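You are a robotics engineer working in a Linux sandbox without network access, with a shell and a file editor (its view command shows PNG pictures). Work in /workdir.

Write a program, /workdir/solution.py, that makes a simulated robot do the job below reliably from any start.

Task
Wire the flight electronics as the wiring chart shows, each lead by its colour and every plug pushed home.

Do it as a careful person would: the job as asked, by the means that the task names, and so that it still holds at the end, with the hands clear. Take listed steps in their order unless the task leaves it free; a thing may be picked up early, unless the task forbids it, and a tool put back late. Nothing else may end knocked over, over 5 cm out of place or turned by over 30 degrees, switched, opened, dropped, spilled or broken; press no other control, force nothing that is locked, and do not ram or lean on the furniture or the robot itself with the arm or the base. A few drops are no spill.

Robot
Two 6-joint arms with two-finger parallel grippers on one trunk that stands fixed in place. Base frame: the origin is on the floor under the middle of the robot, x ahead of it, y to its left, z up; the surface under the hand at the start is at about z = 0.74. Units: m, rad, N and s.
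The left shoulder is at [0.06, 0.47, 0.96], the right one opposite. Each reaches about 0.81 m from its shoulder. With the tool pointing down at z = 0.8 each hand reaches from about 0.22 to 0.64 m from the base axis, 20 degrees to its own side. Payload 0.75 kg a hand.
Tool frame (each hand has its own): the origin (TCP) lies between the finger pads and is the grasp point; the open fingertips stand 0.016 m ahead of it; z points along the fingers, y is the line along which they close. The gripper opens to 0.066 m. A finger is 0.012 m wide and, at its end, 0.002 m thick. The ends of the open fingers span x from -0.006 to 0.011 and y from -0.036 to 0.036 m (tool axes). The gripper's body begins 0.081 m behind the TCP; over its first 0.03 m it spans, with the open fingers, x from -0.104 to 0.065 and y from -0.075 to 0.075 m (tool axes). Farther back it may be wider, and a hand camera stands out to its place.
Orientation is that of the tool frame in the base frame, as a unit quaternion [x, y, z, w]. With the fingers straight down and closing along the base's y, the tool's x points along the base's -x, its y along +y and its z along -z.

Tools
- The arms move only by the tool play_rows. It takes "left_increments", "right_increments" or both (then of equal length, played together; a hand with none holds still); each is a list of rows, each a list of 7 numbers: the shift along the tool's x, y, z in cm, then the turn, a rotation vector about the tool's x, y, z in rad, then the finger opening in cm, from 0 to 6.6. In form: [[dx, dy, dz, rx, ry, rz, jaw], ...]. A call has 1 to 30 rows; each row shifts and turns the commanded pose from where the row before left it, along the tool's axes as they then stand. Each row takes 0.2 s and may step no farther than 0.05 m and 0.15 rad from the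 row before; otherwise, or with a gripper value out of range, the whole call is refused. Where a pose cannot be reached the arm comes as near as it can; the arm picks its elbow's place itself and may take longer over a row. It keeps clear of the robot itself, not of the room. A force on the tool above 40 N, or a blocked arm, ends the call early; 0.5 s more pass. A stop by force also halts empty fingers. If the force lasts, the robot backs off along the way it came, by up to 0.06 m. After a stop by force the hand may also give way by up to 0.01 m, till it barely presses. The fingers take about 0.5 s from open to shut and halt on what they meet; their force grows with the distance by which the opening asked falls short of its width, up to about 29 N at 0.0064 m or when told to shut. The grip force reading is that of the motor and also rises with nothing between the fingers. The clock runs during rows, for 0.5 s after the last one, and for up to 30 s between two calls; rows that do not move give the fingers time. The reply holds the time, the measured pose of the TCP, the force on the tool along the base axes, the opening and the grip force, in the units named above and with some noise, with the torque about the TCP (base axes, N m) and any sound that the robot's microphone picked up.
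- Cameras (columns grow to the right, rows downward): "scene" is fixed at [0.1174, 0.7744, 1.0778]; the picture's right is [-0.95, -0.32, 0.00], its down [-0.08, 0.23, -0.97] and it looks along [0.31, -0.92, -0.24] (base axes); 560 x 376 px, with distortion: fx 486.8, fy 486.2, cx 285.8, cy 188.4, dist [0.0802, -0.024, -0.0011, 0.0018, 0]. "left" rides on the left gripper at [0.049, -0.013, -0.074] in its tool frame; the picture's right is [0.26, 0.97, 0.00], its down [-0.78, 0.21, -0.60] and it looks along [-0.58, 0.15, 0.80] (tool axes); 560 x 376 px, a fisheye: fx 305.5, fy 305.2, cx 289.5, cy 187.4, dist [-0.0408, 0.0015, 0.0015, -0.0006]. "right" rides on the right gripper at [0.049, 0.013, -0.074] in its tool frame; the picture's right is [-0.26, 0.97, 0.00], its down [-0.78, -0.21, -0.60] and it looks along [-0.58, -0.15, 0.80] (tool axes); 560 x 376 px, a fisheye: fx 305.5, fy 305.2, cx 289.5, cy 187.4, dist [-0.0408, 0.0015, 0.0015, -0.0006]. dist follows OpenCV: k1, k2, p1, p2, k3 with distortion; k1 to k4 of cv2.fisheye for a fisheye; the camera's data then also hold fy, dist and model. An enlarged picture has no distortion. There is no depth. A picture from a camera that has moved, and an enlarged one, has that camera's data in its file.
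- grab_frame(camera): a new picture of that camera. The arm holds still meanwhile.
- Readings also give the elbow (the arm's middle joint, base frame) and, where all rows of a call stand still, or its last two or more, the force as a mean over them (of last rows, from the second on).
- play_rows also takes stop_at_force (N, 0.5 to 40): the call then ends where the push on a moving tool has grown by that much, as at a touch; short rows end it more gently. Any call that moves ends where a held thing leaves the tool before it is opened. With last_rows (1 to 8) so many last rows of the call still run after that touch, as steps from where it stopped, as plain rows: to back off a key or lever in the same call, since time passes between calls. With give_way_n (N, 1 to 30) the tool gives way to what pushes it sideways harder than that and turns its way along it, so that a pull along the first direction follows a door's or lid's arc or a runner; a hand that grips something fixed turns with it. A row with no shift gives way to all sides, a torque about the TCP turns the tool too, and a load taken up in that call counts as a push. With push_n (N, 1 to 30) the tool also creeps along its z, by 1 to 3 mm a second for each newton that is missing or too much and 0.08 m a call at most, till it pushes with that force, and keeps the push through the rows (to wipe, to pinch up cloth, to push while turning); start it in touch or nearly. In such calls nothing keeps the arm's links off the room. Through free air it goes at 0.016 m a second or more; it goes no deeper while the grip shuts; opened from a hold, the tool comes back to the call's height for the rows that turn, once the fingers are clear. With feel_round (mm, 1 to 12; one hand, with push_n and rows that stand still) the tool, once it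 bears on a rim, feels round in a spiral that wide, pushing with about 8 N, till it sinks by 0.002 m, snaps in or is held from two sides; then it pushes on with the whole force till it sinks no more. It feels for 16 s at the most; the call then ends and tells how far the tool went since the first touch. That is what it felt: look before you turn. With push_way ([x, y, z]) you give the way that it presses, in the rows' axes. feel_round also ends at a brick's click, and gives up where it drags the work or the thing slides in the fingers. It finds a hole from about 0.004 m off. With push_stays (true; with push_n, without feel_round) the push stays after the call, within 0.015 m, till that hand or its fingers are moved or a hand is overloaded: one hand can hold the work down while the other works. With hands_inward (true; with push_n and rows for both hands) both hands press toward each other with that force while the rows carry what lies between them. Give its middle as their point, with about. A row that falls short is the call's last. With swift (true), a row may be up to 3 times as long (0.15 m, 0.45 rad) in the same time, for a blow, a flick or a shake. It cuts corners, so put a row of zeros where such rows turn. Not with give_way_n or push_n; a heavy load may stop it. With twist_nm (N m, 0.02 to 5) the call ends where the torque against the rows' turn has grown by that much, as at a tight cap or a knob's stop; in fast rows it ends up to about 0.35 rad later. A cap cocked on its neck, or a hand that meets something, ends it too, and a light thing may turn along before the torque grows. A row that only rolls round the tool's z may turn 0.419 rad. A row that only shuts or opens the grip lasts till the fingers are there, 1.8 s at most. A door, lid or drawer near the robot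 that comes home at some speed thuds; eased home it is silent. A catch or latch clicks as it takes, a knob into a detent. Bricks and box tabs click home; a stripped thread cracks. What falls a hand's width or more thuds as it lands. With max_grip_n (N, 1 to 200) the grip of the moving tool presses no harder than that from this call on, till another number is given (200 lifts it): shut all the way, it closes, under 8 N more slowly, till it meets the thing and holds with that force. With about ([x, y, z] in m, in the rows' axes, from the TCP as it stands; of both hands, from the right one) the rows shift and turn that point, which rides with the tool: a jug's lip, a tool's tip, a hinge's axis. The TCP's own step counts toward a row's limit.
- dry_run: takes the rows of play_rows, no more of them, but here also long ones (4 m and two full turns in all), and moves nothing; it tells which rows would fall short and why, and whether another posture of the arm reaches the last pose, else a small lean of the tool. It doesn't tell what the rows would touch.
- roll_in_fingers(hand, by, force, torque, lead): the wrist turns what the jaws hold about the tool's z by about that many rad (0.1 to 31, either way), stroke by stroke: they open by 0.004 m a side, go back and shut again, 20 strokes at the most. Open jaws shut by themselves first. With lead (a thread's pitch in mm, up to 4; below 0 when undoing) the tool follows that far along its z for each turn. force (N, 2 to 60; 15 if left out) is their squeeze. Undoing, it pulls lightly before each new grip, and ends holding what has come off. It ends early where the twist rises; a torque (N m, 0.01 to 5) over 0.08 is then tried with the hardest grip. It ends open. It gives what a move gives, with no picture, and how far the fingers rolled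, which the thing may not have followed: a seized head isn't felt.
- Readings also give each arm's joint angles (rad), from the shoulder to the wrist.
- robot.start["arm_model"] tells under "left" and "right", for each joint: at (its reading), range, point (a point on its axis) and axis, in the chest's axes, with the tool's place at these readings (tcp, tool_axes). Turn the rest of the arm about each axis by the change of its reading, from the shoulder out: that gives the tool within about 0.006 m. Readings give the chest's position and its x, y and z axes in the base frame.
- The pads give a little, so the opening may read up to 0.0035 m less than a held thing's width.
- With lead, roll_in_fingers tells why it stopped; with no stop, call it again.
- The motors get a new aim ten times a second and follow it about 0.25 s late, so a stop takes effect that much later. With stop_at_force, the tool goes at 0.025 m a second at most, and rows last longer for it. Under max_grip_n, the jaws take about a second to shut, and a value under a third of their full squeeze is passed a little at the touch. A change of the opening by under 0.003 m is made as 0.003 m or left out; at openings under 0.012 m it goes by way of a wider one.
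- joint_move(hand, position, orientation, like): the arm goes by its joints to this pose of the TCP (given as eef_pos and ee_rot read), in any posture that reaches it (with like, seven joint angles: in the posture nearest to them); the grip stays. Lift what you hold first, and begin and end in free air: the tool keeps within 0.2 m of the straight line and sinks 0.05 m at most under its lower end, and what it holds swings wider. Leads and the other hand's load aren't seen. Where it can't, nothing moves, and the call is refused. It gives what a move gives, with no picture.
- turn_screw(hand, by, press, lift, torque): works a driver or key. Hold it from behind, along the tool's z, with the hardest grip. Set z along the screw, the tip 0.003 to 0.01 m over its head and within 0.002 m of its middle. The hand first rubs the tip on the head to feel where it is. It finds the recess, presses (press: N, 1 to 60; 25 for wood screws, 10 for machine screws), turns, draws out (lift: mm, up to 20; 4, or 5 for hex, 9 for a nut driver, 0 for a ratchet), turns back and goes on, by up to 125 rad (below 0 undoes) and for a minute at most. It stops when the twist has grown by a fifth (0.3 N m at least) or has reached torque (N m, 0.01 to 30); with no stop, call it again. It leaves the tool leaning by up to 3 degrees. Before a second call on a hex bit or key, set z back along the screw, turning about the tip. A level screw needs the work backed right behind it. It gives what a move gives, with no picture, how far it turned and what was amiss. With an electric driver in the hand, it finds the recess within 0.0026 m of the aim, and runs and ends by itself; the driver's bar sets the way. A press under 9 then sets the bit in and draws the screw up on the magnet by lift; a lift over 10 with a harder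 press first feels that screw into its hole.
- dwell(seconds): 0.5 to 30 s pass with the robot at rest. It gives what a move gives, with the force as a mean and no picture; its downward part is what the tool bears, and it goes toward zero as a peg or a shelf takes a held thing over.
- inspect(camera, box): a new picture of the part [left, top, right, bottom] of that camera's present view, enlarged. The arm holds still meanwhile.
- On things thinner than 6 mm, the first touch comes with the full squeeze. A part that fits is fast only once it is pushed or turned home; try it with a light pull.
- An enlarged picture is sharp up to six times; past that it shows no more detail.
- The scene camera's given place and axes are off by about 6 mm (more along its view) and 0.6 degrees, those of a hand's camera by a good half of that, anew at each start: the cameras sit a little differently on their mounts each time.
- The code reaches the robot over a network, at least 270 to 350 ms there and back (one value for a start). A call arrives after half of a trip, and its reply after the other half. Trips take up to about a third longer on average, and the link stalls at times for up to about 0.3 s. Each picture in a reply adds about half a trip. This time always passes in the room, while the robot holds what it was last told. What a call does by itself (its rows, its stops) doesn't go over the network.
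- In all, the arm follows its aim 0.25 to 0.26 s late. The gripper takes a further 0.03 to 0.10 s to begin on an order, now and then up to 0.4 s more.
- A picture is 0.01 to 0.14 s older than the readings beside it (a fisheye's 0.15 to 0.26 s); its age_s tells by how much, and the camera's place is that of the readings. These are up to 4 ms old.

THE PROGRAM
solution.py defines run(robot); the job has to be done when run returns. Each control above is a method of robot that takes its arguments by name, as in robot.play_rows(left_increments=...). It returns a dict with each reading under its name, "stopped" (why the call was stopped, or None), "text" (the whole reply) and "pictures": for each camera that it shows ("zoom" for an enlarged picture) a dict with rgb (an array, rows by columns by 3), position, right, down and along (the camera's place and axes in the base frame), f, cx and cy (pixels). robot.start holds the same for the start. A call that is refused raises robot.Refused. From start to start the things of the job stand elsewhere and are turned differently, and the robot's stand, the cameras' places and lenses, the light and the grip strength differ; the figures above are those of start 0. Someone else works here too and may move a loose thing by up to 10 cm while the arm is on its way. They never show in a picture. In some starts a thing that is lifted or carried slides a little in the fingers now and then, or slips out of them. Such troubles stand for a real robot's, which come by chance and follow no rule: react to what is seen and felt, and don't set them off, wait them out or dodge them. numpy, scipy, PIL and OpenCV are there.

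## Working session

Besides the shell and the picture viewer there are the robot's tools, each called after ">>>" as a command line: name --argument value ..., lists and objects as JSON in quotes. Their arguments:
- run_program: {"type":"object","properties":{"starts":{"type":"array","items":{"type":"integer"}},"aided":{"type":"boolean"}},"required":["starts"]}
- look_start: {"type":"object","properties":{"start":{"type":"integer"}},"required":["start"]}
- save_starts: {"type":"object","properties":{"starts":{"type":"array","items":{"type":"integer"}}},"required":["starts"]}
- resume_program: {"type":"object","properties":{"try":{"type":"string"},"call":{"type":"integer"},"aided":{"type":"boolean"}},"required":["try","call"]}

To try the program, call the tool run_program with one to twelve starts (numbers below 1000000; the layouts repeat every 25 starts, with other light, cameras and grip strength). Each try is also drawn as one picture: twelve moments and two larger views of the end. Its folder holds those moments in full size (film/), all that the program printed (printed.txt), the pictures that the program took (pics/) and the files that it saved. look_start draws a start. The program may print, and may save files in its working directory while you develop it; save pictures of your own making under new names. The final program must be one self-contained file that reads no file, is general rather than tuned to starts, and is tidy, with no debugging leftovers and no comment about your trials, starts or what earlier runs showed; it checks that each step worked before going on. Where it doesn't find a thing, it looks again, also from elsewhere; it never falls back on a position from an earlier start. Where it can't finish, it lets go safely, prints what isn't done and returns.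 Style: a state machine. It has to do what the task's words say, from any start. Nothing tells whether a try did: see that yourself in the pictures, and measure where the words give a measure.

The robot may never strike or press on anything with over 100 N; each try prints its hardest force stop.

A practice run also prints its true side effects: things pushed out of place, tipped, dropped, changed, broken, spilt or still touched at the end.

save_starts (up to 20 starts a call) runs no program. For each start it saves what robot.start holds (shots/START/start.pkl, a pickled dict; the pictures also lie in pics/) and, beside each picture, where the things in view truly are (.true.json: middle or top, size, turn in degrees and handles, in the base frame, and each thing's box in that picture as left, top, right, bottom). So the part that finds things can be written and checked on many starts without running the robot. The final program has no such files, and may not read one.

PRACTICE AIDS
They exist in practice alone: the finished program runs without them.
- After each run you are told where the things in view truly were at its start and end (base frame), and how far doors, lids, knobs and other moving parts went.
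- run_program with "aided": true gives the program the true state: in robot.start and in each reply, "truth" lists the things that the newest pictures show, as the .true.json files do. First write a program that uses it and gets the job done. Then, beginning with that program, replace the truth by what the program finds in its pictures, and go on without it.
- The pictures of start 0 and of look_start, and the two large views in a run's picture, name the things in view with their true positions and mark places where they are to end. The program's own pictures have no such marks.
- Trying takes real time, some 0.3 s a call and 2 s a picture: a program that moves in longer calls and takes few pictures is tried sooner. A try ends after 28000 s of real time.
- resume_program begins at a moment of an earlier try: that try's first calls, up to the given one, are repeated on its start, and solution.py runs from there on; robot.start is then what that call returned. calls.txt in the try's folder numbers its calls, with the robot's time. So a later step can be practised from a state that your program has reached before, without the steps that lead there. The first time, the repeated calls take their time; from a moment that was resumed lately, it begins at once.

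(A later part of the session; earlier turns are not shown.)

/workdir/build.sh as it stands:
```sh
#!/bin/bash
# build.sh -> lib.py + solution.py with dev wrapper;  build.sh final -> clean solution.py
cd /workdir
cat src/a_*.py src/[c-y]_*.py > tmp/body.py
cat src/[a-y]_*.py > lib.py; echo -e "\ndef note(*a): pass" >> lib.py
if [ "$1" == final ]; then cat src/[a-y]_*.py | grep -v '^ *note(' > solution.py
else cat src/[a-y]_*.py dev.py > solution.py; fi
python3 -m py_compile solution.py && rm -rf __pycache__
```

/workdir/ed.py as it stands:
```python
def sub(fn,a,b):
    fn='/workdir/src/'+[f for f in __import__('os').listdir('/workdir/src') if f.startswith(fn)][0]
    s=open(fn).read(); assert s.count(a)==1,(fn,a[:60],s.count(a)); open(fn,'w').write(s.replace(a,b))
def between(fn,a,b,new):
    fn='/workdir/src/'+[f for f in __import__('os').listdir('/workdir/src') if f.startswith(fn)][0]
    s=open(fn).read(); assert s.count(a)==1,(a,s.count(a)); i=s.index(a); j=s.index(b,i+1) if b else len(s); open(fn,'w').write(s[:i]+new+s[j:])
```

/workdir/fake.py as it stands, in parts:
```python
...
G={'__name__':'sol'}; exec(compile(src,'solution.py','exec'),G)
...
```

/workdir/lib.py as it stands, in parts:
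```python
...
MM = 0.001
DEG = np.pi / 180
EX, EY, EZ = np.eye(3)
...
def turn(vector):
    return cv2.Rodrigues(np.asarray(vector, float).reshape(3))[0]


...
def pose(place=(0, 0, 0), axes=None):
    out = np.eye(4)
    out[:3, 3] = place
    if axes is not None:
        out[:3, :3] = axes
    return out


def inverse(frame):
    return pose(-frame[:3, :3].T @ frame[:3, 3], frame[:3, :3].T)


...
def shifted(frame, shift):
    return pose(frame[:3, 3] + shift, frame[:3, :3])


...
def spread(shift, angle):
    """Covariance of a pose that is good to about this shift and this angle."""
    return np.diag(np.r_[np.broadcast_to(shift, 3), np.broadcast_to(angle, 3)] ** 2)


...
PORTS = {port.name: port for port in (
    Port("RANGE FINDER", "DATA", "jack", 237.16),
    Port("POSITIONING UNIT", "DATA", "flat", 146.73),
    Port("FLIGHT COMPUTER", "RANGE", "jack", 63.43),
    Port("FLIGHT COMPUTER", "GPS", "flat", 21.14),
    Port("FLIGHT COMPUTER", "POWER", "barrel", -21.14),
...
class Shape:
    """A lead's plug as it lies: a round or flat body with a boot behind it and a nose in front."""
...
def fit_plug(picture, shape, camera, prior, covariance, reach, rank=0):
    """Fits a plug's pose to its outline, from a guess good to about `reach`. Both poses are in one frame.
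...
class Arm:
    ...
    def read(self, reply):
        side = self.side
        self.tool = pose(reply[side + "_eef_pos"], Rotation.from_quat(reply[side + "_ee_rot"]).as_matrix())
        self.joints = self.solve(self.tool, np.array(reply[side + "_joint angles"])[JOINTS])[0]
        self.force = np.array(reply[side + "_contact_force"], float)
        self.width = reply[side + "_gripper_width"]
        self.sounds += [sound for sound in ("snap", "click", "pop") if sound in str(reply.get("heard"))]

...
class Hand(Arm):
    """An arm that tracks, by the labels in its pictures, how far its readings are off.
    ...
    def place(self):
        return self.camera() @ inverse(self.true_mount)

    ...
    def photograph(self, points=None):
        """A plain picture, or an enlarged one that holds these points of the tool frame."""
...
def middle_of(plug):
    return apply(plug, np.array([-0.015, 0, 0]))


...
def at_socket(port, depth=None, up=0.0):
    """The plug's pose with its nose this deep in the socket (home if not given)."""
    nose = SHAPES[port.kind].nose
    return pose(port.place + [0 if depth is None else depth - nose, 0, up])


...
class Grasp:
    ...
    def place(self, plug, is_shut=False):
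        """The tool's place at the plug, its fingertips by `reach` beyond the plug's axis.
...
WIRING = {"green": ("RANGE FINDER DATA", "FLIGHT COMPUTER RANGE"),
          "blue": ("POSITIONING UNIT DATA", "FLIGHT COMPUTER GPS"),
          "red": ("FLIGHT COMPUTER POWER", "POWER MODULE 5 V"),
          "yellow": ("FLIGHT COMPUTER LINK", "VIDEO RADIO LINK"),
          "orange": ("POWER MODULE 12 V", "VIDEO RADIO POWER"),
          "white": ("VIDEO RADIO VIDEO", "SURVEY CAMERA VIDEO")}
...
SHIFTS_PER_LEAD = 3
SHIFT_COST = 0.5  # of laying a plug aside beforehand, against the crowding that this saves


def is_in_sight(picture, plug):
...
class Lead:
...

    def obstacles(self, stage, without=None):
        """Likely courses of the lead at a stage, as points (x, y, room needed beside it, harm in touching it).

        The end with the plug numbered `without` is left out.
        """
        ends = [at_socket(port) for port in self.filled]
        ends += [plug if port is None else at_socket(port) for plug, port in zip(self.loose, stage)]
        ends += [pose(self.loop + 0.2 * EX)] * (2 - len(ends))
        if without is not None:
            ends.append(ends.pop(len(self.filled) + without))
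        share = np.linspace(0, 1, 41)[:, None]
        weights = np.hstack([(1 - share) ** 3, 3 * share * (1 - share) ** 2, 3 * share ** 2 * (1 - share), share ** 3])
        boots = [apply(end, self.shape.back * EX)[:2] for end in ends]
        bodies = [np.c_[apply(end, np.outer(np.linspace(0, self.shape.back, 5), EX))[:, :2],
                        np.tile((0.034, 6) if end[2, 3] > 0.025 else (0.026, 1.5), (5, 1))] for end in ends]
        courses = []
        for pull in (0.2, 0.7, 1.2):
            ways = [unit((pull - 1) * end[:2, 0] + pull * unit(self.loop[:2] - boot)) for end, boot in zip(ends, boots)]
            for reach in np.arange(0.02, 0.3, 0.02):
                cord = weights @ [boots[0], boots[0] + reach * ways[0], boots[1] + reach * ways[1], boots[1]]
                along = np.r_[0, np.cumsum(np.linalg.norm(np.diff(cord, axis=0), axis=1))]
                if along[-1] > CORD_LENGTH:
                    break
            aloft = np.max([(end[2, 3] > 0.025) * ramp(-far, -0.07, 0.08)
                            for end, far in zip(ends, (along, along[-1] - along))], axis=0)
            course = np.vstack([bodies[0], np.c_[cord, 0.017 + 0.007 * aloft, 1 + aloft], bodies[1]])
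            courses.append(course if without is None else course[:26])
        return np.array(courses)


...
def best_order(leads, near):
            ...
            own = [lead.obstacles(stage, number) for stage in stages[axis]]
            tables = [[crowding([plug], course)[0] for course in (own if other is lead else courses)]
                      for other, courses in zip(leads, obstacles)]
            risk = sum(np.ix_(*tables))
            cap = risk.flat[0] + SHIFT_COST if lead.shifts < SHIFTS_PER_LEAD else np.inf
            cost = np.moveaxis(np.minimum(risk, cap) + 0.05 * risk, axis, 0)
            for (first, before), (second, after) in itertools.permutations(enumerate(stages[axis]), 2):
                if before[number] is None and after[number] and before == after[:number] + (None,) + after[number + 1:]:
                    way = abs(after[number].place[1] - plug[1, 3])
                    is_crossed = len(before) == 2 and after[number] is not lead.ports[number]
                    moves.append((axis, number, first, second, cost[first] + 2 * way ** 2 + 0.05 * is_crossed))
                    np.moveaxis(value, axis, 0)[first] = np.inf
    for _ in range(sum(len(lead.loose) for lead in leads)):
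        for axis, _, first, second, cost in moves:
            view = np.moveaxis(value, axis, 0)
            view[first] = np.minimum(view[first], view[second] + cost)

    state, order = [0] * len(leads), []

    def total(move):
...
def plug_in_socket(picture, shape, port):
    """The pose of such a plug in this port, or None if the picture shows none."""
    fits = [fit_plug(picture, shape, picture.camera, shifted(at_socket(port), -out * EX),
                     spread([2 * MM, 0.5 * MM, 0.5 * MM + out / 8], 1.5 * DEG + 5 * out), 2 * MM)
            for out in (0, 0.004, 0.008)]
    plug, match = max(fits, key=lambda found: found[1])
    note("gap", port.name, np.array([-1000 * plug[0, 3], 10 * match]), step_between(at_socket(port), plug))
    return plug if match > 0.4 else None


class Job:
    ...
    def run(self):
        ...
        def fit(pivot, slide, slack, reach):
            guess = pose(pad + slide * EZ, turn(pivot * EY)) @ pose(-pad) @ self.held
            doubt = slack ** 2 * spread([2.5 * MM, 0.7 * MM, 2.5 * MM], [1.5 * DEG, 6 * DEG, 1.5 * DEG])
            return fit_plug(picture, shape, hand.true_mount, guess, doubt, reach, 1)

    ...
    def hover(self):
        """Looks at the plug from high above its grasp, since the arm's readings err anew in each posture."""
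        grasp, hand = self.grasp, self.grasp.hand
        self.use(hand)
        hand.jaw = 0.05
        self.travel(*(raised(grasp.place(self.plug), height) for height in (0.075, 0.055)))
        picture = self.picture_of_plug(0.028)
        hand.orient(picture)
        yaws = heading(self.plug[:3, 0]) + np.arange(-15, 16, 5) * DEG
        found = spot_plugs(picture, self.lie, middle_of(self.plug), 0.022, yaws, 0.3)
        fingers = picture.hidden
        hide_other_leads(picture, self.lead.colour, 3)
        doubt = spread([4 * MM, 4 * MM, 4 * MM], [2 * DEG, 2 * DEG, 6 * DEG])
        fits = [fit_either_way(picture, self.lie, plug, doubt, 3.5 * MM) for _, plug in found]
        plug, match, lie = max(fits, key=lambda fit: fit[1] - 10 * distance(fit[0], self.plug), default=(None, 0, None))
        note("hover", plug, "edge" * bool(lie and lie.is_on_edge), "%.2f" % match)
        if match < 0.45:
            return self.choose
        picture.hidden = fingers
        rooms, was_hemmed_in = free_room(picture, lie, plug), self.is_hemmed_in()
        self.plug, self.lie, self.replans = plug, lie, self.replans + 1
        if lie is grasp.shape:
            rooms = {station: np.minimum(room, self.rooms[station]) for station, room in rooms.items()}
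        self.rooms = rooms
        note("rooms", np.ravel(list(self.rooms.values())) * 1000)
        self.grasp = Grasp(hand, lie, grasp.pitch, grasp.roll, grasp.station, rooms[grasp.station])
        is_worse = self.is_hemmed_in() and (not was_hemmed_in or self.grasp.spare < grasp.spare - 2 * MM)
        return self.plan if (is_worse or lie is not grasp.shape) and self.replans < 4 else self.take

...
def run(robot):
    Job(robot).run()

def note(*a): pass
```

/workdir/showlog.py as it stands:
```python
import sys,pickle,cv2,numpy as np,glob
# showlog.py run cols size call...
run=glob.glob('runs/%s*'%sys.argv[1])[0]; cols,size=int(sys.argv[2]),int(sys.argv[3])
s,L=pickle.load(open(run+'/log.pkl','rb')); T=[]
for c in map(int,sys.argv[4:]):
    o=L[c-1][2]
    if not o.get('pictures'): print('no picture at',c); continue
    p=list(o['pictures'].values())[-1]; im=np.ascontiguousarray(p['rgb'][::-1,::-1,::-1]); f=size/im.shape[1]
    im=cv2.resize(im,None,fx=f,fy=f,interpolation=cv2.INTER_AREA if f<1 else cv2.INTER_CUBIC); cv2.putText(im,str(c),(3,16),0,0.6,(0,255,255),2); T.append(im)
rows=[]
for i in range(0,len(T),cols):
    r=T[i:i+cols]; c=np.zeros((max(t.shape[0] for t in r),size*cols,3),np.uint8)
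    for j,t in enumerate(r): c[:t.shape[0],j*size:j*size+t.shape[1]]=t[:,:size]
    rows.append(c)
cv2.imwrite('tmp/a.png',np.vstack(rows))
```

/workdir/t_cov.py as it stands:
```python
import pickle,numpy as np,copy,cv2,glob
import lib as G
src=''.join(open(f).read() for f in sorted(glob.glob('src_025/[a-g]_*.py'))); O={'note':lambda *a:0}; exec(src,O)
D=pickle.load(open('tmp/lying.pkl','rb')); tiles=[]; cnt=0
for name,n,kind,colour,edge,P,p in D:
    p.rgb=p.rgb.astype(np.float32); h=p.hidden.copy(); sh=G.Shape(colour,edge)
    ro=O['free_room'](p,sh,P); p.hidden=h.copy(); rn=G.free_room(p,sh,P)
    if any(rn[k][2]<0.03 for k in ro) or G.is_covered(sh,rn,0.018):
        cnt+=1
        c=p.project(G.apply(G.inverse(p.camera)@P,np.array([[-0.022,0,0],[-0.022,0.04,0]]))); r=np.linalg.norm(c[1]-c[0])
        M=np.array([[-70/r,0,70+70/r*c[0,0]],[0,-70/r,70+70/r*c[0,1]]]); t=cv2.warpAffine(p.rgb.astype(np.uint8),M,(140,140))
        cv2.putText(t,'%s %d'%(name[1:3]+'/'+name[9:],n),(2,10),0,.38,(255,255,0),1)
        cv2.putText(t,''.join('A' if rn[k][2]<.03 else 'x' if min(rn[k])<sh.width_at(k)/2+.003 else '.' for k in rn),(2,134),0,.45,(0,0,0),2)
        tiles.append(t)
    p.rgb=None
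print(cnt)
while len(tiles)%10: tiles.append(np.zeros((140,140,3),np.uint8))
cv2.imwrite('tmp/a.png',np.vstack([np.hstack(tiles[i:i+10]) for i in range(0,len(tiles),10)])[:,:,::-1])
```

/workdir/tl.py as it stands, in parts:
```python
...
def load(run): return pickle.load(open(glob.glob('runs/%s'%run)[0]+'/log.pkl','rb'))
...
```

View /workdir/tmp/a.png

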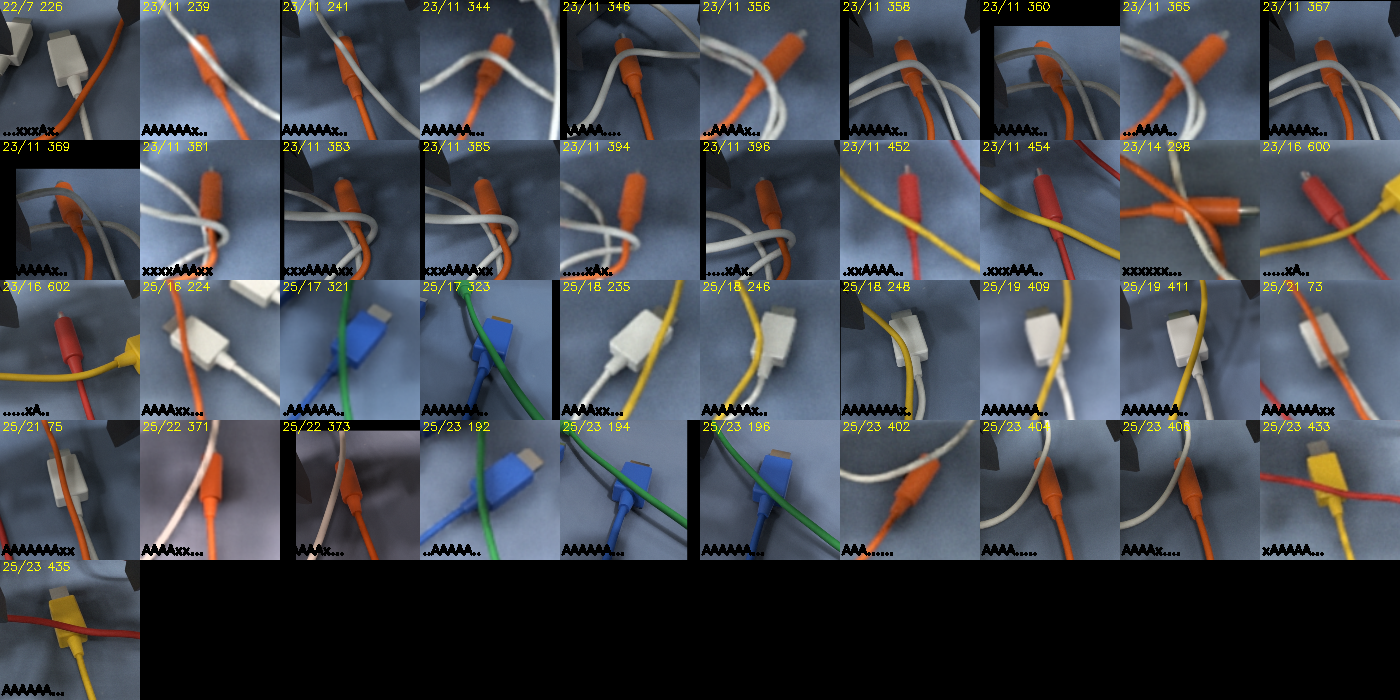

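```bash
cd /workdir && python3 - <<'EOF'
from ed import *
sub('h','''                    way = abs(after[number].place[1] - plug[1, 3])
                    is_crossed = len(before) == 2 and after[number] is not lead.ports[number]
                    moves.append((axis, number, first, second, cost[first] + 2 * way ** 2 + 0.05 * is_crossed))
''','''                    way = sorted([plug[1, 3], after[number].place[1]])
                    is_passing = any(way[0] < end[1, 3] < way[1] for end in lead.ends(before, number)[:1])
                    toll = 2 * np.ptp(way) ** 2 + PASSING_COST * is_passing
                    moves.append((axis, number, first, second, cost[first] + toll))
''')
sub('h','''SHIFT_COST = 0.5  # of laying a plug aside beforehand, against the crowding that this saves
''','''SHIFT_COST = 0.5     # of laying a plug aside beforehand, against the crowding that this saves
PASSING_COST = 0.25  # of carrying a plug past its lead's other end, which puts a loop in the cord
''')
between('h','    def obstacles(self, stage, without=None):','        share = np.linspace','''    def ends(self, stage, last=None):
        """The poses of both plugs at a stage; the loose one with this number comes last."""
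        ends = [at_socket(port) for port in self.filled]
        ends += [plug if port is None else at_socket(port) for plug, port in zip(self.loose, stage)]
        ends += [pose(self.loop + 0.2 * EX)] * (2 - len(ends))
        if last is not None:
            ends.append(ends.pop(len(self.filled) + last))
        return ends

    def obstacles(self, stage, without=None):
        """Likely courses of the lead at a stage, as points (x, y, room needed beside it, harm in touching it).

        The end with the plug numbered `without` is left out.
        """
        ends = self.ends(stage, without)
''')
sub('h','''is_passing = any(way[0] < end[1, 3] < way[1] for end in lead.ends(before, number)[:1])''','''is_passing = way[0] < lead.ends(before, number)[0][1, 3] < way[1]''')
EOF
./build.sh; cat t_cross.py | head -30; cat tr.sh; ./tr.sh 025_start19 500 600 'STATE|fix|order|lying|rooms|push' 150 | grep -n "gap" | head
```

```text
import re,glob,sys,collections,numpy as np
from lib import PORTS,WIRING
S=collections.defaultdict(list)
for d in sorted(glob.glob('runs/'+sys.argv[1])):
    if '023_start16' in d: continue
    first={}; att=collections.Counter(); last={}; cur=None
    for l in open(d+'/trace.txt'):
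        w=l.split()
        if len(w)<2: continue
        if w[1]=='lying': ly=eval(l[l.index('{'):])
        if w[1]=='=====':
            cur=(w[2],' '.join(x for x in w[3:] if x[0]!='(')); att[w[2]]+=('(' not in l)
        if w[1]=='found': pos=list(map(float,re.findall(r'\[([^\]]*)\]',l)[0].split()))
        if w[1]=='carried' and cur[0] not in first and len(ly.get(cur[0],[]))==2:
            ys=[p[1] for p in ly[cur[0]]]; k=int(np.argmin([abs(y-pos[1]) for y in ys])); j=WIRING[cur[0]].index(cur[1]); py=PORTS[cur[1]].place[1]*1000
            passes=(ys[k]-ys[1-k])*(py-ys[1-k])<0
            first[cur[0]]=('X' if k!=j else 'n')+('p' if passes else '-')
    for c,v in first.items(): S[c,v].append(att[c]-2)
for k,v in sorted(S.items()): print(k,v)
#!/bin/bash
awk -v a=$2 -v b=$3 '$1>=a && $1<=b' runs/$1/trace.txt | grep -vE "STATE|rooms|${4:-zzzz}" | cut -c1-${5:-150}; echo
1:501 gap VIDEO RADIO POWER [0.8 9.9] [-0.8 0.1 1.1 1.0 3.3 0.0]
2:503 gap VIDEO RADIO LINK [3.9 2.9] [-3.9 -1.5 1.1 -6.9 0.9 0.1]
3:505 gap VIDEO RADIO LINK [3.8 3.6] [-3.8 -1.1 0.9 -2.1 0.1 4.8]
4:507 gap VIDEO RADIO VIDEO [0.2 3.0] [-0.2 1.1 0.0 3.5 -0.6 -2.3]
5:509 gap VIDEO RADIO VIDEO [1.2 7.9] [-1.2 0.7 0.8 0.1 -0.4 -7.0]
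6:511 gap SURVEY CAMERA VIDEO [-0.3 9.7] [0.3 0.2 0.3 0.0 -2.7 -0.1]
7:513 gap POWER MODULE 12 V [0.1 9.8] [-0.1 0.1 0.4 1.7 1.8 0.2]
8:515 gap POWER MODULE 5 V [0.3 8.3] [-0.3 0.0 0.5 3.1 2.1 -0.4]
9:517 gap FLIGHT COMPUTER LINK [0.6 9.9] [-0.6 -0.3 0.1 0.0 0.3 1.0]
10:519 gap FLIGHT COMPUTER POWER [0.2 9.6] [-0.2 0.1 0.7 0.8 0.6 -0.1]
```

```bash
cd /workdir && python3 showlog.py 025_start19 4 350 503 505 507 509
```

```text
(no output)
```

View /workdir/tmp/a.png

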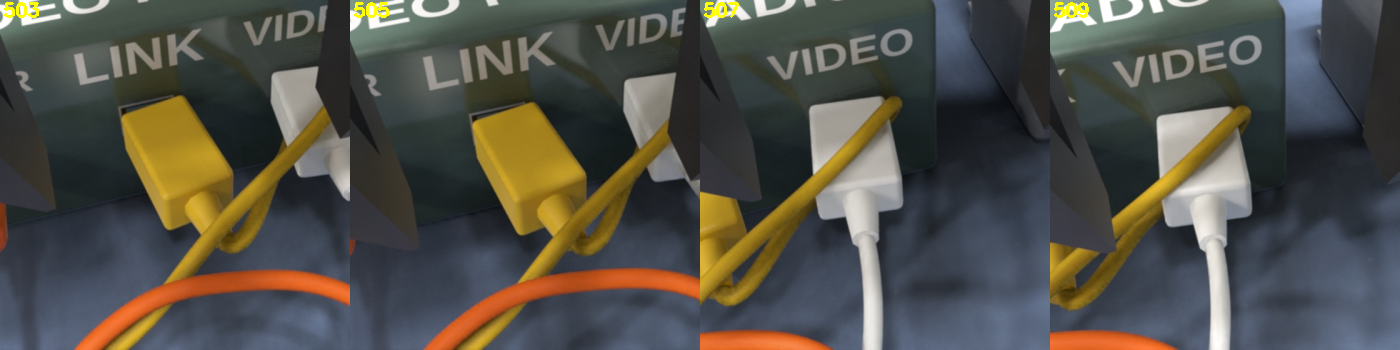

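```bash
cd /workdir && python3 - <<'EOF'
from ed import *
between('j','    fits = [fit_plug(picture, shape, picture.camera, shifted(at_socket','    note("gap"','''    def fit(out, pitch=0, yaw=0):
        guess = at_socket(port) @ pose((shape.nose - out) / 2 * EX, turn([0, pitch, yaw]))
        doubt = spread([2 * MM, 0.5 * MM, 0.5 * MM + out / 8], 1.5 * DEG + 5 * out + np.hypot(pitch, yaw) / 4)
        return fit_plug(picture, shape, picture.camera, guess @ pose(-(shape.nose + out) / 2 * EX), doubt, 2 * MM)

    plug, match = max(map(fit, (0, 4 * MM, 8 * MM)), key=lambda found: found[1])
    if match < 0.6:
        leans = itertools.product(np.array([-14, 0, 14]) * DEG, repeat=2)
        askew = max((fit(3 * MM, *lean) for lean in leans), key=lambda found: found[1])
        plug, match = askew if askew[1] > match + 0.15 else (plug, match)
''')
sub('j','''middle_of(self.plug), 0.022, yaws, 0.3)''','''middle_of(self.plug), 0.028, yaws, 0.3)''')
EOF
./build.sh; cat > t_ask.py <<'EOF'
import pickle,glob,re,sys
import numpy as np
import lib as G
np.set_printoptions(suppress=True,precision=1,linewidth=200)
G.note=lambda *a: (LAST.__setitem__(slice(None),a)); LAST=[]
for d in sorted(glob.glob('runs/02[235]_*')):
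    s,L=pickle.load(open(d+'/log.pkl','rb'))
    class R:
        Refused=KeyError; start=s; i=0
        def __getattr__(r,name):
            def f(**k):
                r.i+=1; return L[r.i-1][2]
            return f
    r=R(); hands={k[0]:G.Hand(r,k) for k in('right','left')}
    for l in open(d+'/trace.txt'):
        m=re.match(r'(\d+) survey (\w)\w+ \S+ \S+ \[(.*)\]',l)
        if m: hands[m[2]].true_mount=G.pose(np.array(m[3].split(),float)[:3]/1000,hands[m[2]].mount[:3,:3])
        m=re.match(r'(\d+) bench \[(.*)\]',l)
        if m: v=np.array(m[2].split(),float); bench=G.pose(v[:3]/1000,G.turn(v[3:]*G.DEG))
        m=re.match(r'(\d+) fix (.) (\S+) \[(.*?)\] (\S+) (\S+)',l)
        if m: fx=m
        m=re.match(r'(\d+) gap (.*?) \[(\S+) (\S+)\]',l)
        if m and float(m[4])<6:
            n=int(m[1]); h=hands[fx[2]]; h.read(L[n-1][3]); r.i=n-1
            p=h.photograph([[0,0,0.016],[0,0.01,0.016]])
            e=np.array(fx[4].split(),float)/[1e3,1e3,1e3,57,57,57]
            rd=G.inverse(bench)@p.read; p.camera=G.pose(rd[:3,3]+e[:3],rd[:3,:3]@G.turn(e[3:]))
            port=G.PORTS[m[2]]; col=[c for c in G.WIRING if m[2] in G.WIRING[c]][0]
            G.plug_in_socket(p,G.Shape(col),port)
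            if max(LAST[2][1],float(m[4]))>0: print(d[5:],n,m[2][-10:],m[3],m[4],'->',LAST[2],LAST[3]*[1e3,1e3,1e3,57,57,57])
EOF
python3 t_ask.py
```

```text
025_start19 503 RADIO LINK 3.9 2.9 -> [2.  8.5] [-2.  -1.  -0.5  0.5 -1.3  8.7]
025_start19 505 RADIO LINK 3.8 3.6 -> [2.3 8.2] [-2.3 -0.9 -0.3  0.2 -0.9  8.5]
025_start19 507 ADIO VIDEO 0.2 3.0 -> [0.9 8.2] [-0.9  0.8  0.6  0.1 -0.7 -7.1]
025_start19 614 RADIO LINK 3.4 2.6 -> [2.1 8.5] [-2.1 -0.9 -0.1  0.3 -1.3  8.6]
025_start19 616 RADIO LINK 4.1 3.0 -> [2.  8.4] [-2.  -1.1 -0.4  0.5 -1.7  8.6]
025_start19 632 RADIO LINK 3.6 2.9 -> [1.8 8.5] [-1.8 -1.1 -0.6  0.5 -2.1  8.6]
025_start19 634 RADIO LINK 4.4 2.8 -> [2.1 8.4] [-2.1 -1.1 -0.4  0.4 -1.6  8.6]
025_start19 636 ADIO VIDEO -0.1 4.5 -> [1.2 8.4] [-1.2  0.7  0.8 -0.  -0.6 -7.2]
025_start20 322 UTER RANGE 4.1 1.3 -> [4.3 1.4] [-4.3  1.7  1.   0.8  0.   1.1]
025_start20 324 UTER RANGE 4.8 1.1 -> [4.9 1.2] [-4.9  1.   0.2 -0.3 -0.1 -0. ]
025_start20 326 UTER RANGE -0.0 0.0 -> [4.8 0.7] [-4.8  0.2 -0.2 -0.1 -0.  -0.4]
```

```bash
cd /workdir
head -30 fake.py | cut -c1-160; cat > t_smoke.py <<'EOF'
import pickle,numpy as np,lib as G,sys
G.note=lambda *a: print(*[np.round(x,3).ravel()[:6] if isinstance(x,np.ndarray) else x for x in a]) if a[0] in('order','grasp','hover','found','STATE','MISHAP','close') else 0
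import traceback; G.traceback=traceback
s,L=pickle.load(open('runs/%s/log.pkl'%sys.argv[1],'rb'))
class Stop(Exception): pass
class R:
    Refused=KeyError; start=s; i=0
    def __getattr__(r,name):
        def f(**k):
            if r.i>=int(sys.argv[2]) or L[r.i][0]!=name: print('stop',r.i); raise Stop()
            r.i+=1; return L[r.i-1][2]
        return f
try: G.Job(R()).run()
except Stop: pass
EOF
python3 t_smoke.py 025_start17 50 | cut -c1-130 | tr '\n' ';'
```

```text
# offline replay of a logged run through the current solution.py:  fake.py RUN [n]
import sys,pickle,glob,os
src=open('/workdir/solution.py').read(); run=sys.argv[1]
s,L=pickle.load(open(glob.glob('/workdir/runs/%s/log.pkl'%run)[0],'rb'))
G={'__name__':'sol'}; exec(compile(src,'solution.py','exec'),G)
G['REPLAY']=(run,int(sys.argv[2]) if len(sys.argv)>2 else len(L))
class R:
    Refused=Exception; start=s
G['Rec'].save=lambda s: open('/workdir/tmp/trace.txt','w').write(G['TRACE'].getvalue())
G['run'](R())
STATE survey;STATE choose;order g1>1:0.0 y1>0:0.0 r0>0:0.0 r1>1:0.0 o0>0:0.0 w1>1:0.0 w0>0:0.4 o1>1:0.5 y0>1:0.0 b1>1:0.0 b0>0:0.0 g0>0:0.8;STATE find;found [ 0.92  -0.392 -0.001 -0.071  0.392  0.92 ]  1.00;STATE plan;grasp left pitch 25 station 18 opening 25.2 aside 0.0 spare 19.9  roll 0 ;STATE hover;hover [ 0.919 -0.394  0.015 -0.071  0.393  0.919]  0.97;STATE take;close [ 0.92  -0.392  0.004 -0.072  0.392  0.92 ] 0.98;STATE carry;STATE align;STATE probe;STATE push;STATE release;STATE choose;order y1>0:0.0 r0>0:0.0 r1>1:0.0 o0>0:0.0 w1>1:0.0 w0>0:0.4 o1>1:0.5 y0>1:0.0 b1>1:0.0 b0>0:0.0 g0>0:0.8;STATE find;found [ 0.997 -0.078  0.002 -0.064  0.078  0.997]  0.90;STATE plan;grasp right pitch 20 station 18 opening 31.3 aside 0.0 spare 16.9  roll 0 ;STATE hover;hover [ 0.997 -0.074  0.017 -0.064  0.074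  0.997]  0.98;STATE take;stop 50;
```

>>> run_program --starts '[19,24,0,1,2,10,11,22]'

```text
start 19: the program ran to its end; ended at 984 s after 545 calls; force stops 0; side effects: none; picture: runs/026_start19/film.png
truly, at the start (base frame, m): green lead middle [0.336, 0.043, 0.742]; green plug middle [0.461, 0.046, 0.745], turned -101.0 degrees; green plug middle [0.45, -0.009, 0.745], turned -102.0 degrees; blue lead middle [0.379, 0.198, 0.742]; blue plug middle [0.501, 0.217, 0.745], turned -94.0 degrees; blue plug middle [0.497, 0.162, 0.745], turned -94.0 degrees; red lead middle [0.391, -0.255, 0.742]; red plug middle [0.487, -0.178, 0.746], turned -64.0 degrees; red plug middle [0.511, -0.228, 0.746], turned -64.0 degrees; yellow lead middle [0.327, -0.13, 0.742]; yellow plug middle [0.435, -0.065, 0.746], turned -72.0 degrees; yellow plug middle [0.452, -0.118, 0.746], turned -72.0 degrees; orange lead middle [0.281, -0.401, 0.742]; orange plug middle [0.393, -0.349, 0.746], turned -78.0 degrees; orange plug middle [0.405, -0.403, 0.746], turned -78.0 degrees; white lead middle [0.367, -0.358, 0.743]
truly, at the end (base frame, m): green lead middle [0.431, 0.082, 0.755]; green plug middle [0.548, 0.17, 0.772], turned -90.0 degrees; green plug middle [0.548, -0.002, 0.772], turned -90.0 degrees; blue lead middle [0.418, 0.072, 0.753]; blue plug middle [0.403, -0.039, 0.75], turned -160.0 degrees; blue plug middle [0.545, 0.08, 0.772], turned -90.0 degrees; red lead middle [0.428, -0.139, 0.755]; red plug middle [0.546, -0.086, 0.772], turned -90.0 degrees; red plug middle [0.545, -0.203, 0.773], turned -90.0 degrees; yellow lead middle [0.44, -0.246, 0.755]; yellow plug middle [0.547, -0.128, 0.772], turned -90.0 degrees; yellow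 plug middle [0.547, -0.365, 0.772], turned -91.0 degrees; orange lead middle [0.432, -0.311, 0.755]; orange plug middle [0.546, -0.247, 0.772], turned -90.0 degrees; orange plug middle [0.546, -0.322, 0.772], turned -89.0 degrees; white lead middle [0.436, -0.417, 0.756]
Not done: the blue lead is not home in FLIGHT COMPUTER GPS.

start 24: the program ran to its end; ended at 787 s after 480 calls; force stops 0; side effects: none; picture: runs/026_start24/film.png
truly, at the start (base frame, m): green lead middle [0.35, 0.056, 0.742]; green plug middle [0.458, 0.121, 0.745], turned -72.0 degrees; green plug middle [0.475, 0.067, 0.745], turned -72.0 degrees; blue lead middle [0.349, 0.253, 0.742]; blue plug middle [0.469, 0.223, 0.745], turned -117.0 degrees; blue plug middle [0.443, 0.173, 0.745], turned -117.0 degrees; red lead middle [0.294, -0.195, 0.742]; red plug middle [0.404, -0.139, 0.746], turned -76.0 degrees; red plug middle [0.418, -0.193, 0.746], turned -76.0 degrees; yellow lead middle [0.378, -0.063, 0.742]; yellow plug middle [0.503, -0.045, 0.746], turned -95.0 degrees; yellow plug middle [0.498, -0.101, 0.746], turned -95.0 degrees; orange lead middle [0.36, -0.47, 0.742]; orange plug middle [0.464, -0.402, 0.746], turned -70.0 degrees; orange plug middle [0.483, -0.454, 0.746], turned -70.0 degrees; white lead middle [0.366, -0.272, 0.742]
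truly, at the end (base frame, m): green lead middle [0.432, 0.128, 0.755]; green plug middle [0.548, 0.22, 0.772], turned -90.0 degrees; green plug middle [0.548, 0.048, 0.772], turned -90.0 degrees; blue lead middle [0.428, 0.072, 0.756]; blue plug middle [0.546, 0.13, 0.772], turned -90.0 degrees; blue plug middle [0.545, 0.006, 0.772], turned -90.0 degrees; red lead middle [0.428, -0.104, 0.756]; red plug middle [0.545, -0.036, 0.773], turned -90.0 degrees; red plug middle [0.545, -0.153, 0.773], turned -89.0 degrees; yellow lead middle [0.439, -0.195, 0.759]; yellow plug middle [0.547, -0.078, 0.772], turned -90.0 degrees; yellow plug middle [0.547, -0.315, 0.773], turned -90.0 degrees; orange lead middle [0.427, -0.227, 0.755]; orange plug middle [0.545, -0.272, 0.773], turned -90.0 degrees; white lead middle [0.438, -0.387, 0.757]; white plug middle [0.545, -0.445, 0.773], turned -90.0 degrees

start 0: the program ran to its end; ended at 718 s after 448 calls; force stops 0; side effects: none; picture: runs/026_start0/film.png
truly, at the start (base frame, m): green lead middle [0.327, 0.09, 0.742]; green plug middle [0.448, 0.123, 0.745], turned -87.0 degrees; green plug middle [0.451, 0.067, 0.745], turned -87.0 degrees; blue lead middle [0.343, 0.218, 0.742]; blue plug middle [0.452, 0.275, 0.745], turned -75.0 degrees; blue plug middle [0.466, 0.221, 0.745], turned -75.0 degrees; red lead middle [0.303, -0.2, 0.742]; red plug middle [0.419, -0.157, 0.746], turned -83.0 degrees; red plug middle [0.426, -0.213, 0.746], turned -83.0 degrees; yellow lead middle [0.306, -0.08, 0.742]; yellow plug middle [0.414, -0.016, 0.746], turned -72.0 degrees; yellow plug middle [0.431, -0.069, 0.746], turned -72.0 degrees; orange lead middle [0.288, -0.428, 0.742]; orange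 plug middle [0.401, -0.378, 0.746], turned -79.0 degrees; orange plug middle [0.412, -0.433, 0.746], turned -79.0 degrees; white lead middle [0.325, -0.344, 0.742]
truly, at the end (base frame, m): green lead middle [0.382, 0.13, 0.755]; green plug middle [0.498, 0.22, 0.772], turned -90.0 degrees; green plug middle [0.498, 0.048, 0.772], turned -90.0 degrees; blue lead middle [0.378, 0.064, 0.756]; blue plug middle [0.495, 0.13, 0.772], turned -90.0 degrees; blue plug middle [0.495, 0.006, 0.772], turned -90.0 degrees; red lead middle [0.378, -0.09, 0.757]; red plug middle [0.496, -0.036, 0.772], turned -90.0 degrees; red plug middle [0.495, -0.153, 0.773], turned -92.0 degrees; yellow lead middle [0.403, -0.195, 0.767]; yellow plug middle [0.497, -0.315, 0.772], turned -90.0 degrees; yellow plug middle [0.497, -0.078, 0.772], turned -90.0 degrees; orange lead middle [0.382, -0.249, 0.767]; orange plug middle [0.495, -0.272, 0.772], turned 88.0 degrees; orange plug middle [0.496, -0.197, 0.772], turned -90.0 degrees; white lead middle [0.457, -0.336, 0.772]

start 1: the program ran to its end; ended at 907 s after 538 calls; force stops 0; side effects: none; picture: runs/026_start1/film.png
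truly, at the start (base frame, m): green lead middle [0.329, 0.026, 0.743]; green plug middle [0.454, 0.081, 0.745], turned -76.0 degrees; green plug middle [0.441, 0.023, 0.746], turned -69.0 degrees; blue lead middle [0.386, 0.228, 0.742]; blue plug middle [0.508, 0.244, 0.745], turned -96.0 degrees; blue plug middle [0.503, 0.188, 0.745], turned -96.0 degrees; red lead middle [0.381, -0.145, 0.743]; red plug middle [0.503, -0.153, 0.746], turned -108.0 degrees; red plug middle [0.486, -0.206, 0.746], turned -108.0 degrees; yellow lead middle [0.392, -0.042, 0.743]; yellow plug middle [0.512, -0.013, 0.746], turned -86.0 degrees; yellow plug middle [0.517, -0.067, 0.746], turned -91.0 degrees; orange lead middle [0.346, -0.382, 0.742]; orange plug middle [0.467, -0.36, 0.746], turned -93.0 degrees; orange plug middle [0.465, -0.416, 0.746], turned -93.0 degrees; white lead middle [0.283, -0.205, 0.742]
truly, at the end (base frame, m): green lead middle [0.488, 0.064, 0.769]; green plug middle [0.548, 0.22, 0.772], turned -89.0 degrees; green plug middle [0.548, 0.048, 0.772], turned -89.0 degrees; blue lead middle [0.43, 0.082, 0.754]; blue plug middle [0.545, 0.13, 0.772], turned -90.0 degrees; blue plug middle [0.545, 0.006, 0.772], turned -91.0 degrees; red lead middle [0.429, -0.106, 0.757]; red plug middle [0.546, -0.036, 0.772], turned -89.0 degrees; red plug middle [0.545, -0.153, 0.772], turned -90.0 degrees; yellow lead middle [0.486, -0.145, 0.768]; yellow plug middle [0.547, -0.313, 0.772], turned -97.0 degrees; yellow plug middle [0.547, -0.078, 0.772], turned -90.0 degrees; orange lead middle [0.442, -0.264, 0.754]; orange plug middle [0.545, -0.272, 0.772], turned -90.0 degrees; orange plug middle [0.546, -0.197, 0.772], turned -90.0 degrees; white lead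 middle [0.446, -0.368, 0.759]

start 2: the program ran to its end; ended at 714 s after 434 calls; force stops 0; side effects: none; picture: runs/026_start2/film.png
truly, at the start (base frame, m): green lead middle [0.362, 0.06, 0.742]; green plug middle [0.482, 0.097, 0.745], turned -86.0 degrees; green plug middle [0.486, 0.042, 0.745], turned -86.0 degrees; blue lead middle [0.393, 0.25, 0.742]; blue plug middle [0.517, 0.252, 0.745], turned -102.0 degrees; blue plug middle [0.505, 0.198, 0.745], turned -102.0 degrees; red lead middle [0.362, -0.121, 0.743]; red plug middle [0.48, -0.153, 0.746], turned -113.0 degrees; red plug middle [0.457, -0.202, 0.746], turned -115.0 degrees; yellow lead middle [0.342, -0.091, 0.743]; yellow plug middle [0.464, -0.057, 0.746], turned -87.0 degrees; yellow plug middle [0.465, -0.11, 0.747], turned -89.0 degrees; orange lead middle [0.296, -0.37, 0.742]; orange plug middle [0.419, -0.38, 0.746], turned -108.0 degrees; orange plug middle [0.402, -0.433, 0.746], turned -108.0 degrees; white lead middle [0.31, -0.293, 0.742]
truly, at the end (base frame, m): green lead middle [0.431, 0.133, 0.756]; green plug middle [0.548, 0.22, 0.772], turned -91.0 degrees; green plug middle [0.548, 0.048, 0.772], turned -90.0 degrees; blue lead middle [0.43, 0.085, 0.755]; blue plug middle [0.545, 0.13, 0.772], turned -90.0 degrees; blue plug middle [0.545, 0.006, 0.772], turned -91.0 degrees; red lead middle [0.449, -0.132, 0.773]; red plug middle [0.546, -0.036, 0.772], turned -90.0 degrees; red plug middle [0.545, -0.153, 0.773], turned -90.0 degrees; yellow lead middle [0.461, -0.18, 0.772]; yellow plug middle [0.547, -0.078, 0.772], turned -90.0 degrees; yellow plug middle [0.547, -0.315, 0.772], turned 89.0 degrees; orange lead middle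 [0.426, -0.238, 0.758]; orange plug middle [0.546, -0.197, 0.772], turned -90.0 degrees; orange plug middle [0.545, -0.272, 0.773], turned -89.0 degrees; white lead middle [0.437, -0.415, 0.756]

start 10: the program ran to its end; ended at 1113 s after 663 calls; force stops 1, the hardest at 40 N; side effects: none; picture: runs/026_start10/film.png
truly, at the start (base frame, m): green lead middle [0.276, 0.086, 0.743]; green plug middle [0.399, 0.057, 0.745], turned -117.0 degrees; green plug middle [0.373, 0.007, 0.745], turned -117.0 degrees; blue lead middle [0.284, 0.143, 0.743]; blue plug middle [0.385, 0.211, 0.745], turned -72.0 degrees; blue plug middle [0.407, 0.159, 0.745], turned -67.0 degrees; red lead middle [0.271, -0.193, 0.742]; red plug middle [0.366, -0.114, 0.746], turned -63.0 degrees; red plug middle [0.391, -0.163, 0.746], turned -63.0 degrees; yellow lead middle [0.343, -0.049, 0.742]; yellow plug middle [0.466, -0.026, 0.746], turned -92.0 degrees; yellow plug middle [0.464, -0.082, 0.746], turned -92.0 degrees; orange lead middle [0.265, -0.371, 0.744]; orange plug middle [0.386, -0.41, 0.746], turned -122.0 degrees; orange plug middle [0.351, -0.457, 0.746], turned -119.0 degrees; white lead middle [0.328, -0.387, 0.743]
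truly, at the end (base frame, m): green lead middle [0.421, 0.084, 0.761]; green plug middle [0.497, 0.219, 0.772], turned -88.0 degrees; green plug middle [0.498, 0.048, 0.772], turned -90.0 degrees; blue lead middle [0.391, 0.082, 0.757]; blue plug middle [0.495, 0.13, 0.772], turned -91.0 degrees; blue plug middle [0.495, 0.007, 0.772], turned -91.0 degrees; red lead middle [0.381, -0.116, 0.755]; red plug middle [0.496, -0.036, 0.773], turned -89.0 degrees; red plug middle [0.496, -0.153, 0.772], turned -90.0 degrees; yellow lead middle [0.397, -0.174, 0.76]; yellow plug middle [0.497, -0.078, 0.772], turned -90.0 degrees; yellow plug middle [0.497, -0.315, 0.772], turned -90.0 degrees; orange lead middle [0.393, -0.284, 0.756]; white lead middle [0.389, -0.356, 0.757]; white plug middle [0.34, -0.365, 0.748], turned -69.0 degrees; white plug middle [0.495, -0.445, 0.772], turned -91.0 degrees
Not done: the white lead is not home in VIDEO RADIO VIDEO.

start 11: the program ran to its end; ended at 1185 s after 665 calls; force stops 1, the hardest at 40 N; side effects: none; picture: runs/026_start11/film.png
truly, at the start (base frame, m): green lead middle [0.381, 0.078, 0.742]; green plug middle [0.512, 0.074, 0.745], turned -100.0 degrees; green plug middle [0.488, 0.027, 0.745], turned -107.0 degrees; blue lead middle [0.391, 0.287, 0.742]; blue plug middle [0.511, 0.258, 0.745], turned -117.0 degrees; blue plug middle [0.486, 0.208, 0.745], turned -117.0 degrees; red lead middle [0.306, -0.173, 0.742]; red plug middle [0.429, -0.158, 0.746], turned -96.0 degrees; red plug middle [0.423, -0.214, 0.746], turned -96.0 degrees; yellow lead middle [0.378, -0.009, 0.742]; yellow plug middle [0.499, -0.029, 0.746], turned -106.0 degrees; yellow plug middle [0.483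, -0.082, 0.746], turned -115.0 degrees; orange lead middle [0.324, -0.423, 0.742]; orange plug middle [0.445, -0.397, 0.746], turned -91.0 degrees; orange plug middle [0.444, -0.453, 0.746], turned -91.0 degrees; white lead middle [0.286, -0.301, 0.742]
truly, at the end (base frame, m): green lead middle [0.432, 0.128, 0.755]; green plug middle [0.548, 0.22, 0.772], turned -91.0 degrees; green plug middle [0.548, 0.048, 0.772], turned -90.0 degrees; blue lead middle [0.428, 0.073, 0.755]; blue plug middle [0.545, 0.13, 0.772], turned -90.0 degrees; blue plug middle [0.545, 0.006, 0.772], turned -91.0 degrees; red lead middle [0.428, -0.104, 0.755]; red plug middle [0.546, -0.036, 0.772], turned -90.0 degrees; red plug middle [0.545, -0.153, 0.773], turned -90.0 degrees; yellow lead middle [0.439, -0.196, 0.757]; yellow plug middle [0.547, -0.078, 0.772], turned -90.0 degrees; orange lead middle [0.441, -0.282, 0.756]; orange plug middle [0.545, -0.198, 0.772], turned -88.0 degrees; white lead middle [0.409, -0.355, 0.753]; white plug middle [0.445, -0.432, 0.751], turned -90.0 degrees; white plug middle [0.545, -0.358, 0.772], turned -90.0 degrees
Not done: the white lead is not home in SURVEY CAMERA VIDEO.

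start 22: the program ran to its end; ended at 771 s after 466 calls; force stops 0; side effects: none; picture: runs/026_start22/film.png
truly, at the start (base frame, m): green lead middle [0.366, 0.078, 0.743]; green plug middle [0.489, 0.114, 0.745], turned -93.0 degrees; green plug middle [0.486, 0.059, 0.745], turned -93.0 degrees; blue lead middle [0.276, 0.07, 0.742]; blue plug middle [0.386, 0.126, 0.745], turned -76.0 degrees; blue plug middle [0.4, 0.072, 0.745], turned -76.0 degrees; red lead middle [0.367, -0.174, 0.745]; red plug middle [0.485, -0.177, 0.746], turned -101.0 degrees; red plug middle [0.482, -0.227, 0.746], turned -106.0 degrees; yellow lead middle [0.385, -0.102, 0.742]; yellow plug middle [0.503, -0.053, 0.746], turned -79.0 degrees; yellow plug middle [0.508, -0.108, 0.746], turned -83.0 degrees; orange lead middle [0.362, -0.404, 0.742]; orange plug middle [0.484, -0.421, 0.746], turned -111.0 degrees; orange plug middle [0.465, -0.473, 0.746], turned -111.0 degrees; white lead middle [0.394, -0.245, 0.742]
truly, at the end (base frame, m): green lead middle [0.451, 0.136, 0.755]; green plug middle [0.548, 0.048, 0.772], turned -90.0 degrees; green plug middle [0.548, 0.22, 0.772], turned -90.0 degrees; blue lead middle [0.428, 0.062, 0.755]; blue plug middle [0.546, 0.13, 0.772], turned -90.0 degrees; blue plug middle [0.544, 0.006, 0.772], turned -90.0 degrees; red lead middle [0.443, -0.104, 0.758]; red plug middle [0.546, -0.036, 0.772], turned 91.0 degrees; red plug middle [0.545, -0.154, 0.773], turned 92.0 degrees; yellow lead middle [0.44, -0.191, 0.755]; yellow plug middle [0.547, -0.078, 0.772], turned -90.0 degrees; orange lead middle [0.427, -0.227, 0.757]; white lead middle [0.453, -0.397, 0.751]; white plug middle [0.54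, -0.395, 0.745], turned -39.0 degrees; white plug middle [0.545, -0.445, 0.773], turned -90.0 degrees; steel probe middle [0.608, 0.573, 0.786], turned -90.0 degrees
Not done: the white lead is not home in VIDEO RADIO VIDEO.
```

```bash
cd /workdir; cat sm.py | head -40; python3 sm.py 026_start19 odd | cut -c1-200
```

```text
# sm.py RUN  : compact summary of a trace
import sys,re,glob
for d in sorted(glob.glob('runs/%s*'%sys.argv[1])):
    print('#####',d); out=''
    for l in open(d+'/trace.txt'):
        w=l.split()
        if len(w)<2: continue
        n,k=w[0],w[1]; v=re.findall(r'\[([^\]]*)\]',l)
        def tri(i,m=3): return ','.join(v[i].split()[:m])
        if k=='=====': out+='\n%s %s:'%(n,' '.join(w[2:]).replace('FLIGHT COMPUTER','FC').replace('VIDEO RADIO','VR').replace('POWER MODULE','PM').replace('POSITIONING UNIT','PU').replace('RANGE FINDER','RF').replace('SURVEY CAMERA','SC'))
        elif k=='found' and float(w[-1])<0.35: out+=' nf'
        elif k=='hover' and float(w[-1])<0.45: out+=' nh'
        elif k=='close' and float(w[-1])<0.45: out+=' nc'
        elif k=='grasp': out+=' |G%s %s%s/%s s%s%s'%(n,w[2][0],w[4],w[6],w[12],('R' if 'relay' in l else '')+('T' if 'roll 0' not in l and 'roll' in l else '')+('c' if 'covered' in l else ''))
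        elif k=='gripped': out+=' w'+w[-1]
        elif k=='STATE' and w[2] in('put_back','finish','recover'): out+=' '+w[2]
        elif k=='STATE' and w[2] in('review','search'):
            m=re.search(r' %s(\d+)$'%w[2][:3],out)
            out=(out[:m.start()]+' %s%d'%(w[2][:3],int(m.group(1))+1)) if m else out+' %s1'%w[2][:3]
        elif k=='MISHAP': out+=' MISHAP('+l.strip()[-70:]+')'
        elif k=='poke': out+=' p'
        elif k=='missed': out+='-'
        elif k=='push' and int(w[2])>5: out=re.sub(r' P[\d:.-]+$','',out)+' P'+w[2]+':'+tri(0,1)
        elif k=='TEXT': out+=' <'+','.join([a for a,b in (('blk','blocked'),('F40','passed its limit'),('snap','snap'),('pop','pop'),('click','click'),('thud','thud'),('left','left the'),('reach','out of reach')) if b in l] or [' '.join(w[3:])[:60]])+'>'
        elif k=='gap':
            g,m=map(float,v[0].split()[:2])
            if not re.search(r'rev\d+$',out) or g>0.8 or m<6: out+=' gap(%s%.1f,%.1f)'%('' if not re.search(r'rev\d+$',out) else ''.join(x[0] for x in l.split('[')[0].split()[2:])+' ',g,m)
    if len(sys.argv)>2: out='\n'.join(l for l in out.split('\n') if not re.fullmatch(r'\d+ [^:]*: \|G\d+ \S+ s[\d.]+(R w[\d.]+| w[\d.]+ p (P\S+ )?<snap> (P\S+ )?gap\((-[\d.]+|0\.\d),\S+)( sea\d)?( rev12 finish)?',l))
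    print(out)
##### runs/026_start19
 sea1
197 white VR VIDEO: |G199 r15/50 s3.5Rc w1.7
263 white VR VIDEO: |G265 r15/21 s4.8 |G267 r5/37 s-3.0Rc w5.6
377 blue FC GPS: |G379 l5/37 s4.0RT w5.9
389 blue FC GPS: |G391 l15/37 s3.5RT w5.9
479 blue FC GPS: |G481 l25/37 s22.0RT w5.9
503 blue FC GPS: |G505 l25/37 s22.0RT w6.3 rev2 gap(FCG -0.0,0.0) gap(-0.0,0.0) rev10 finish
```

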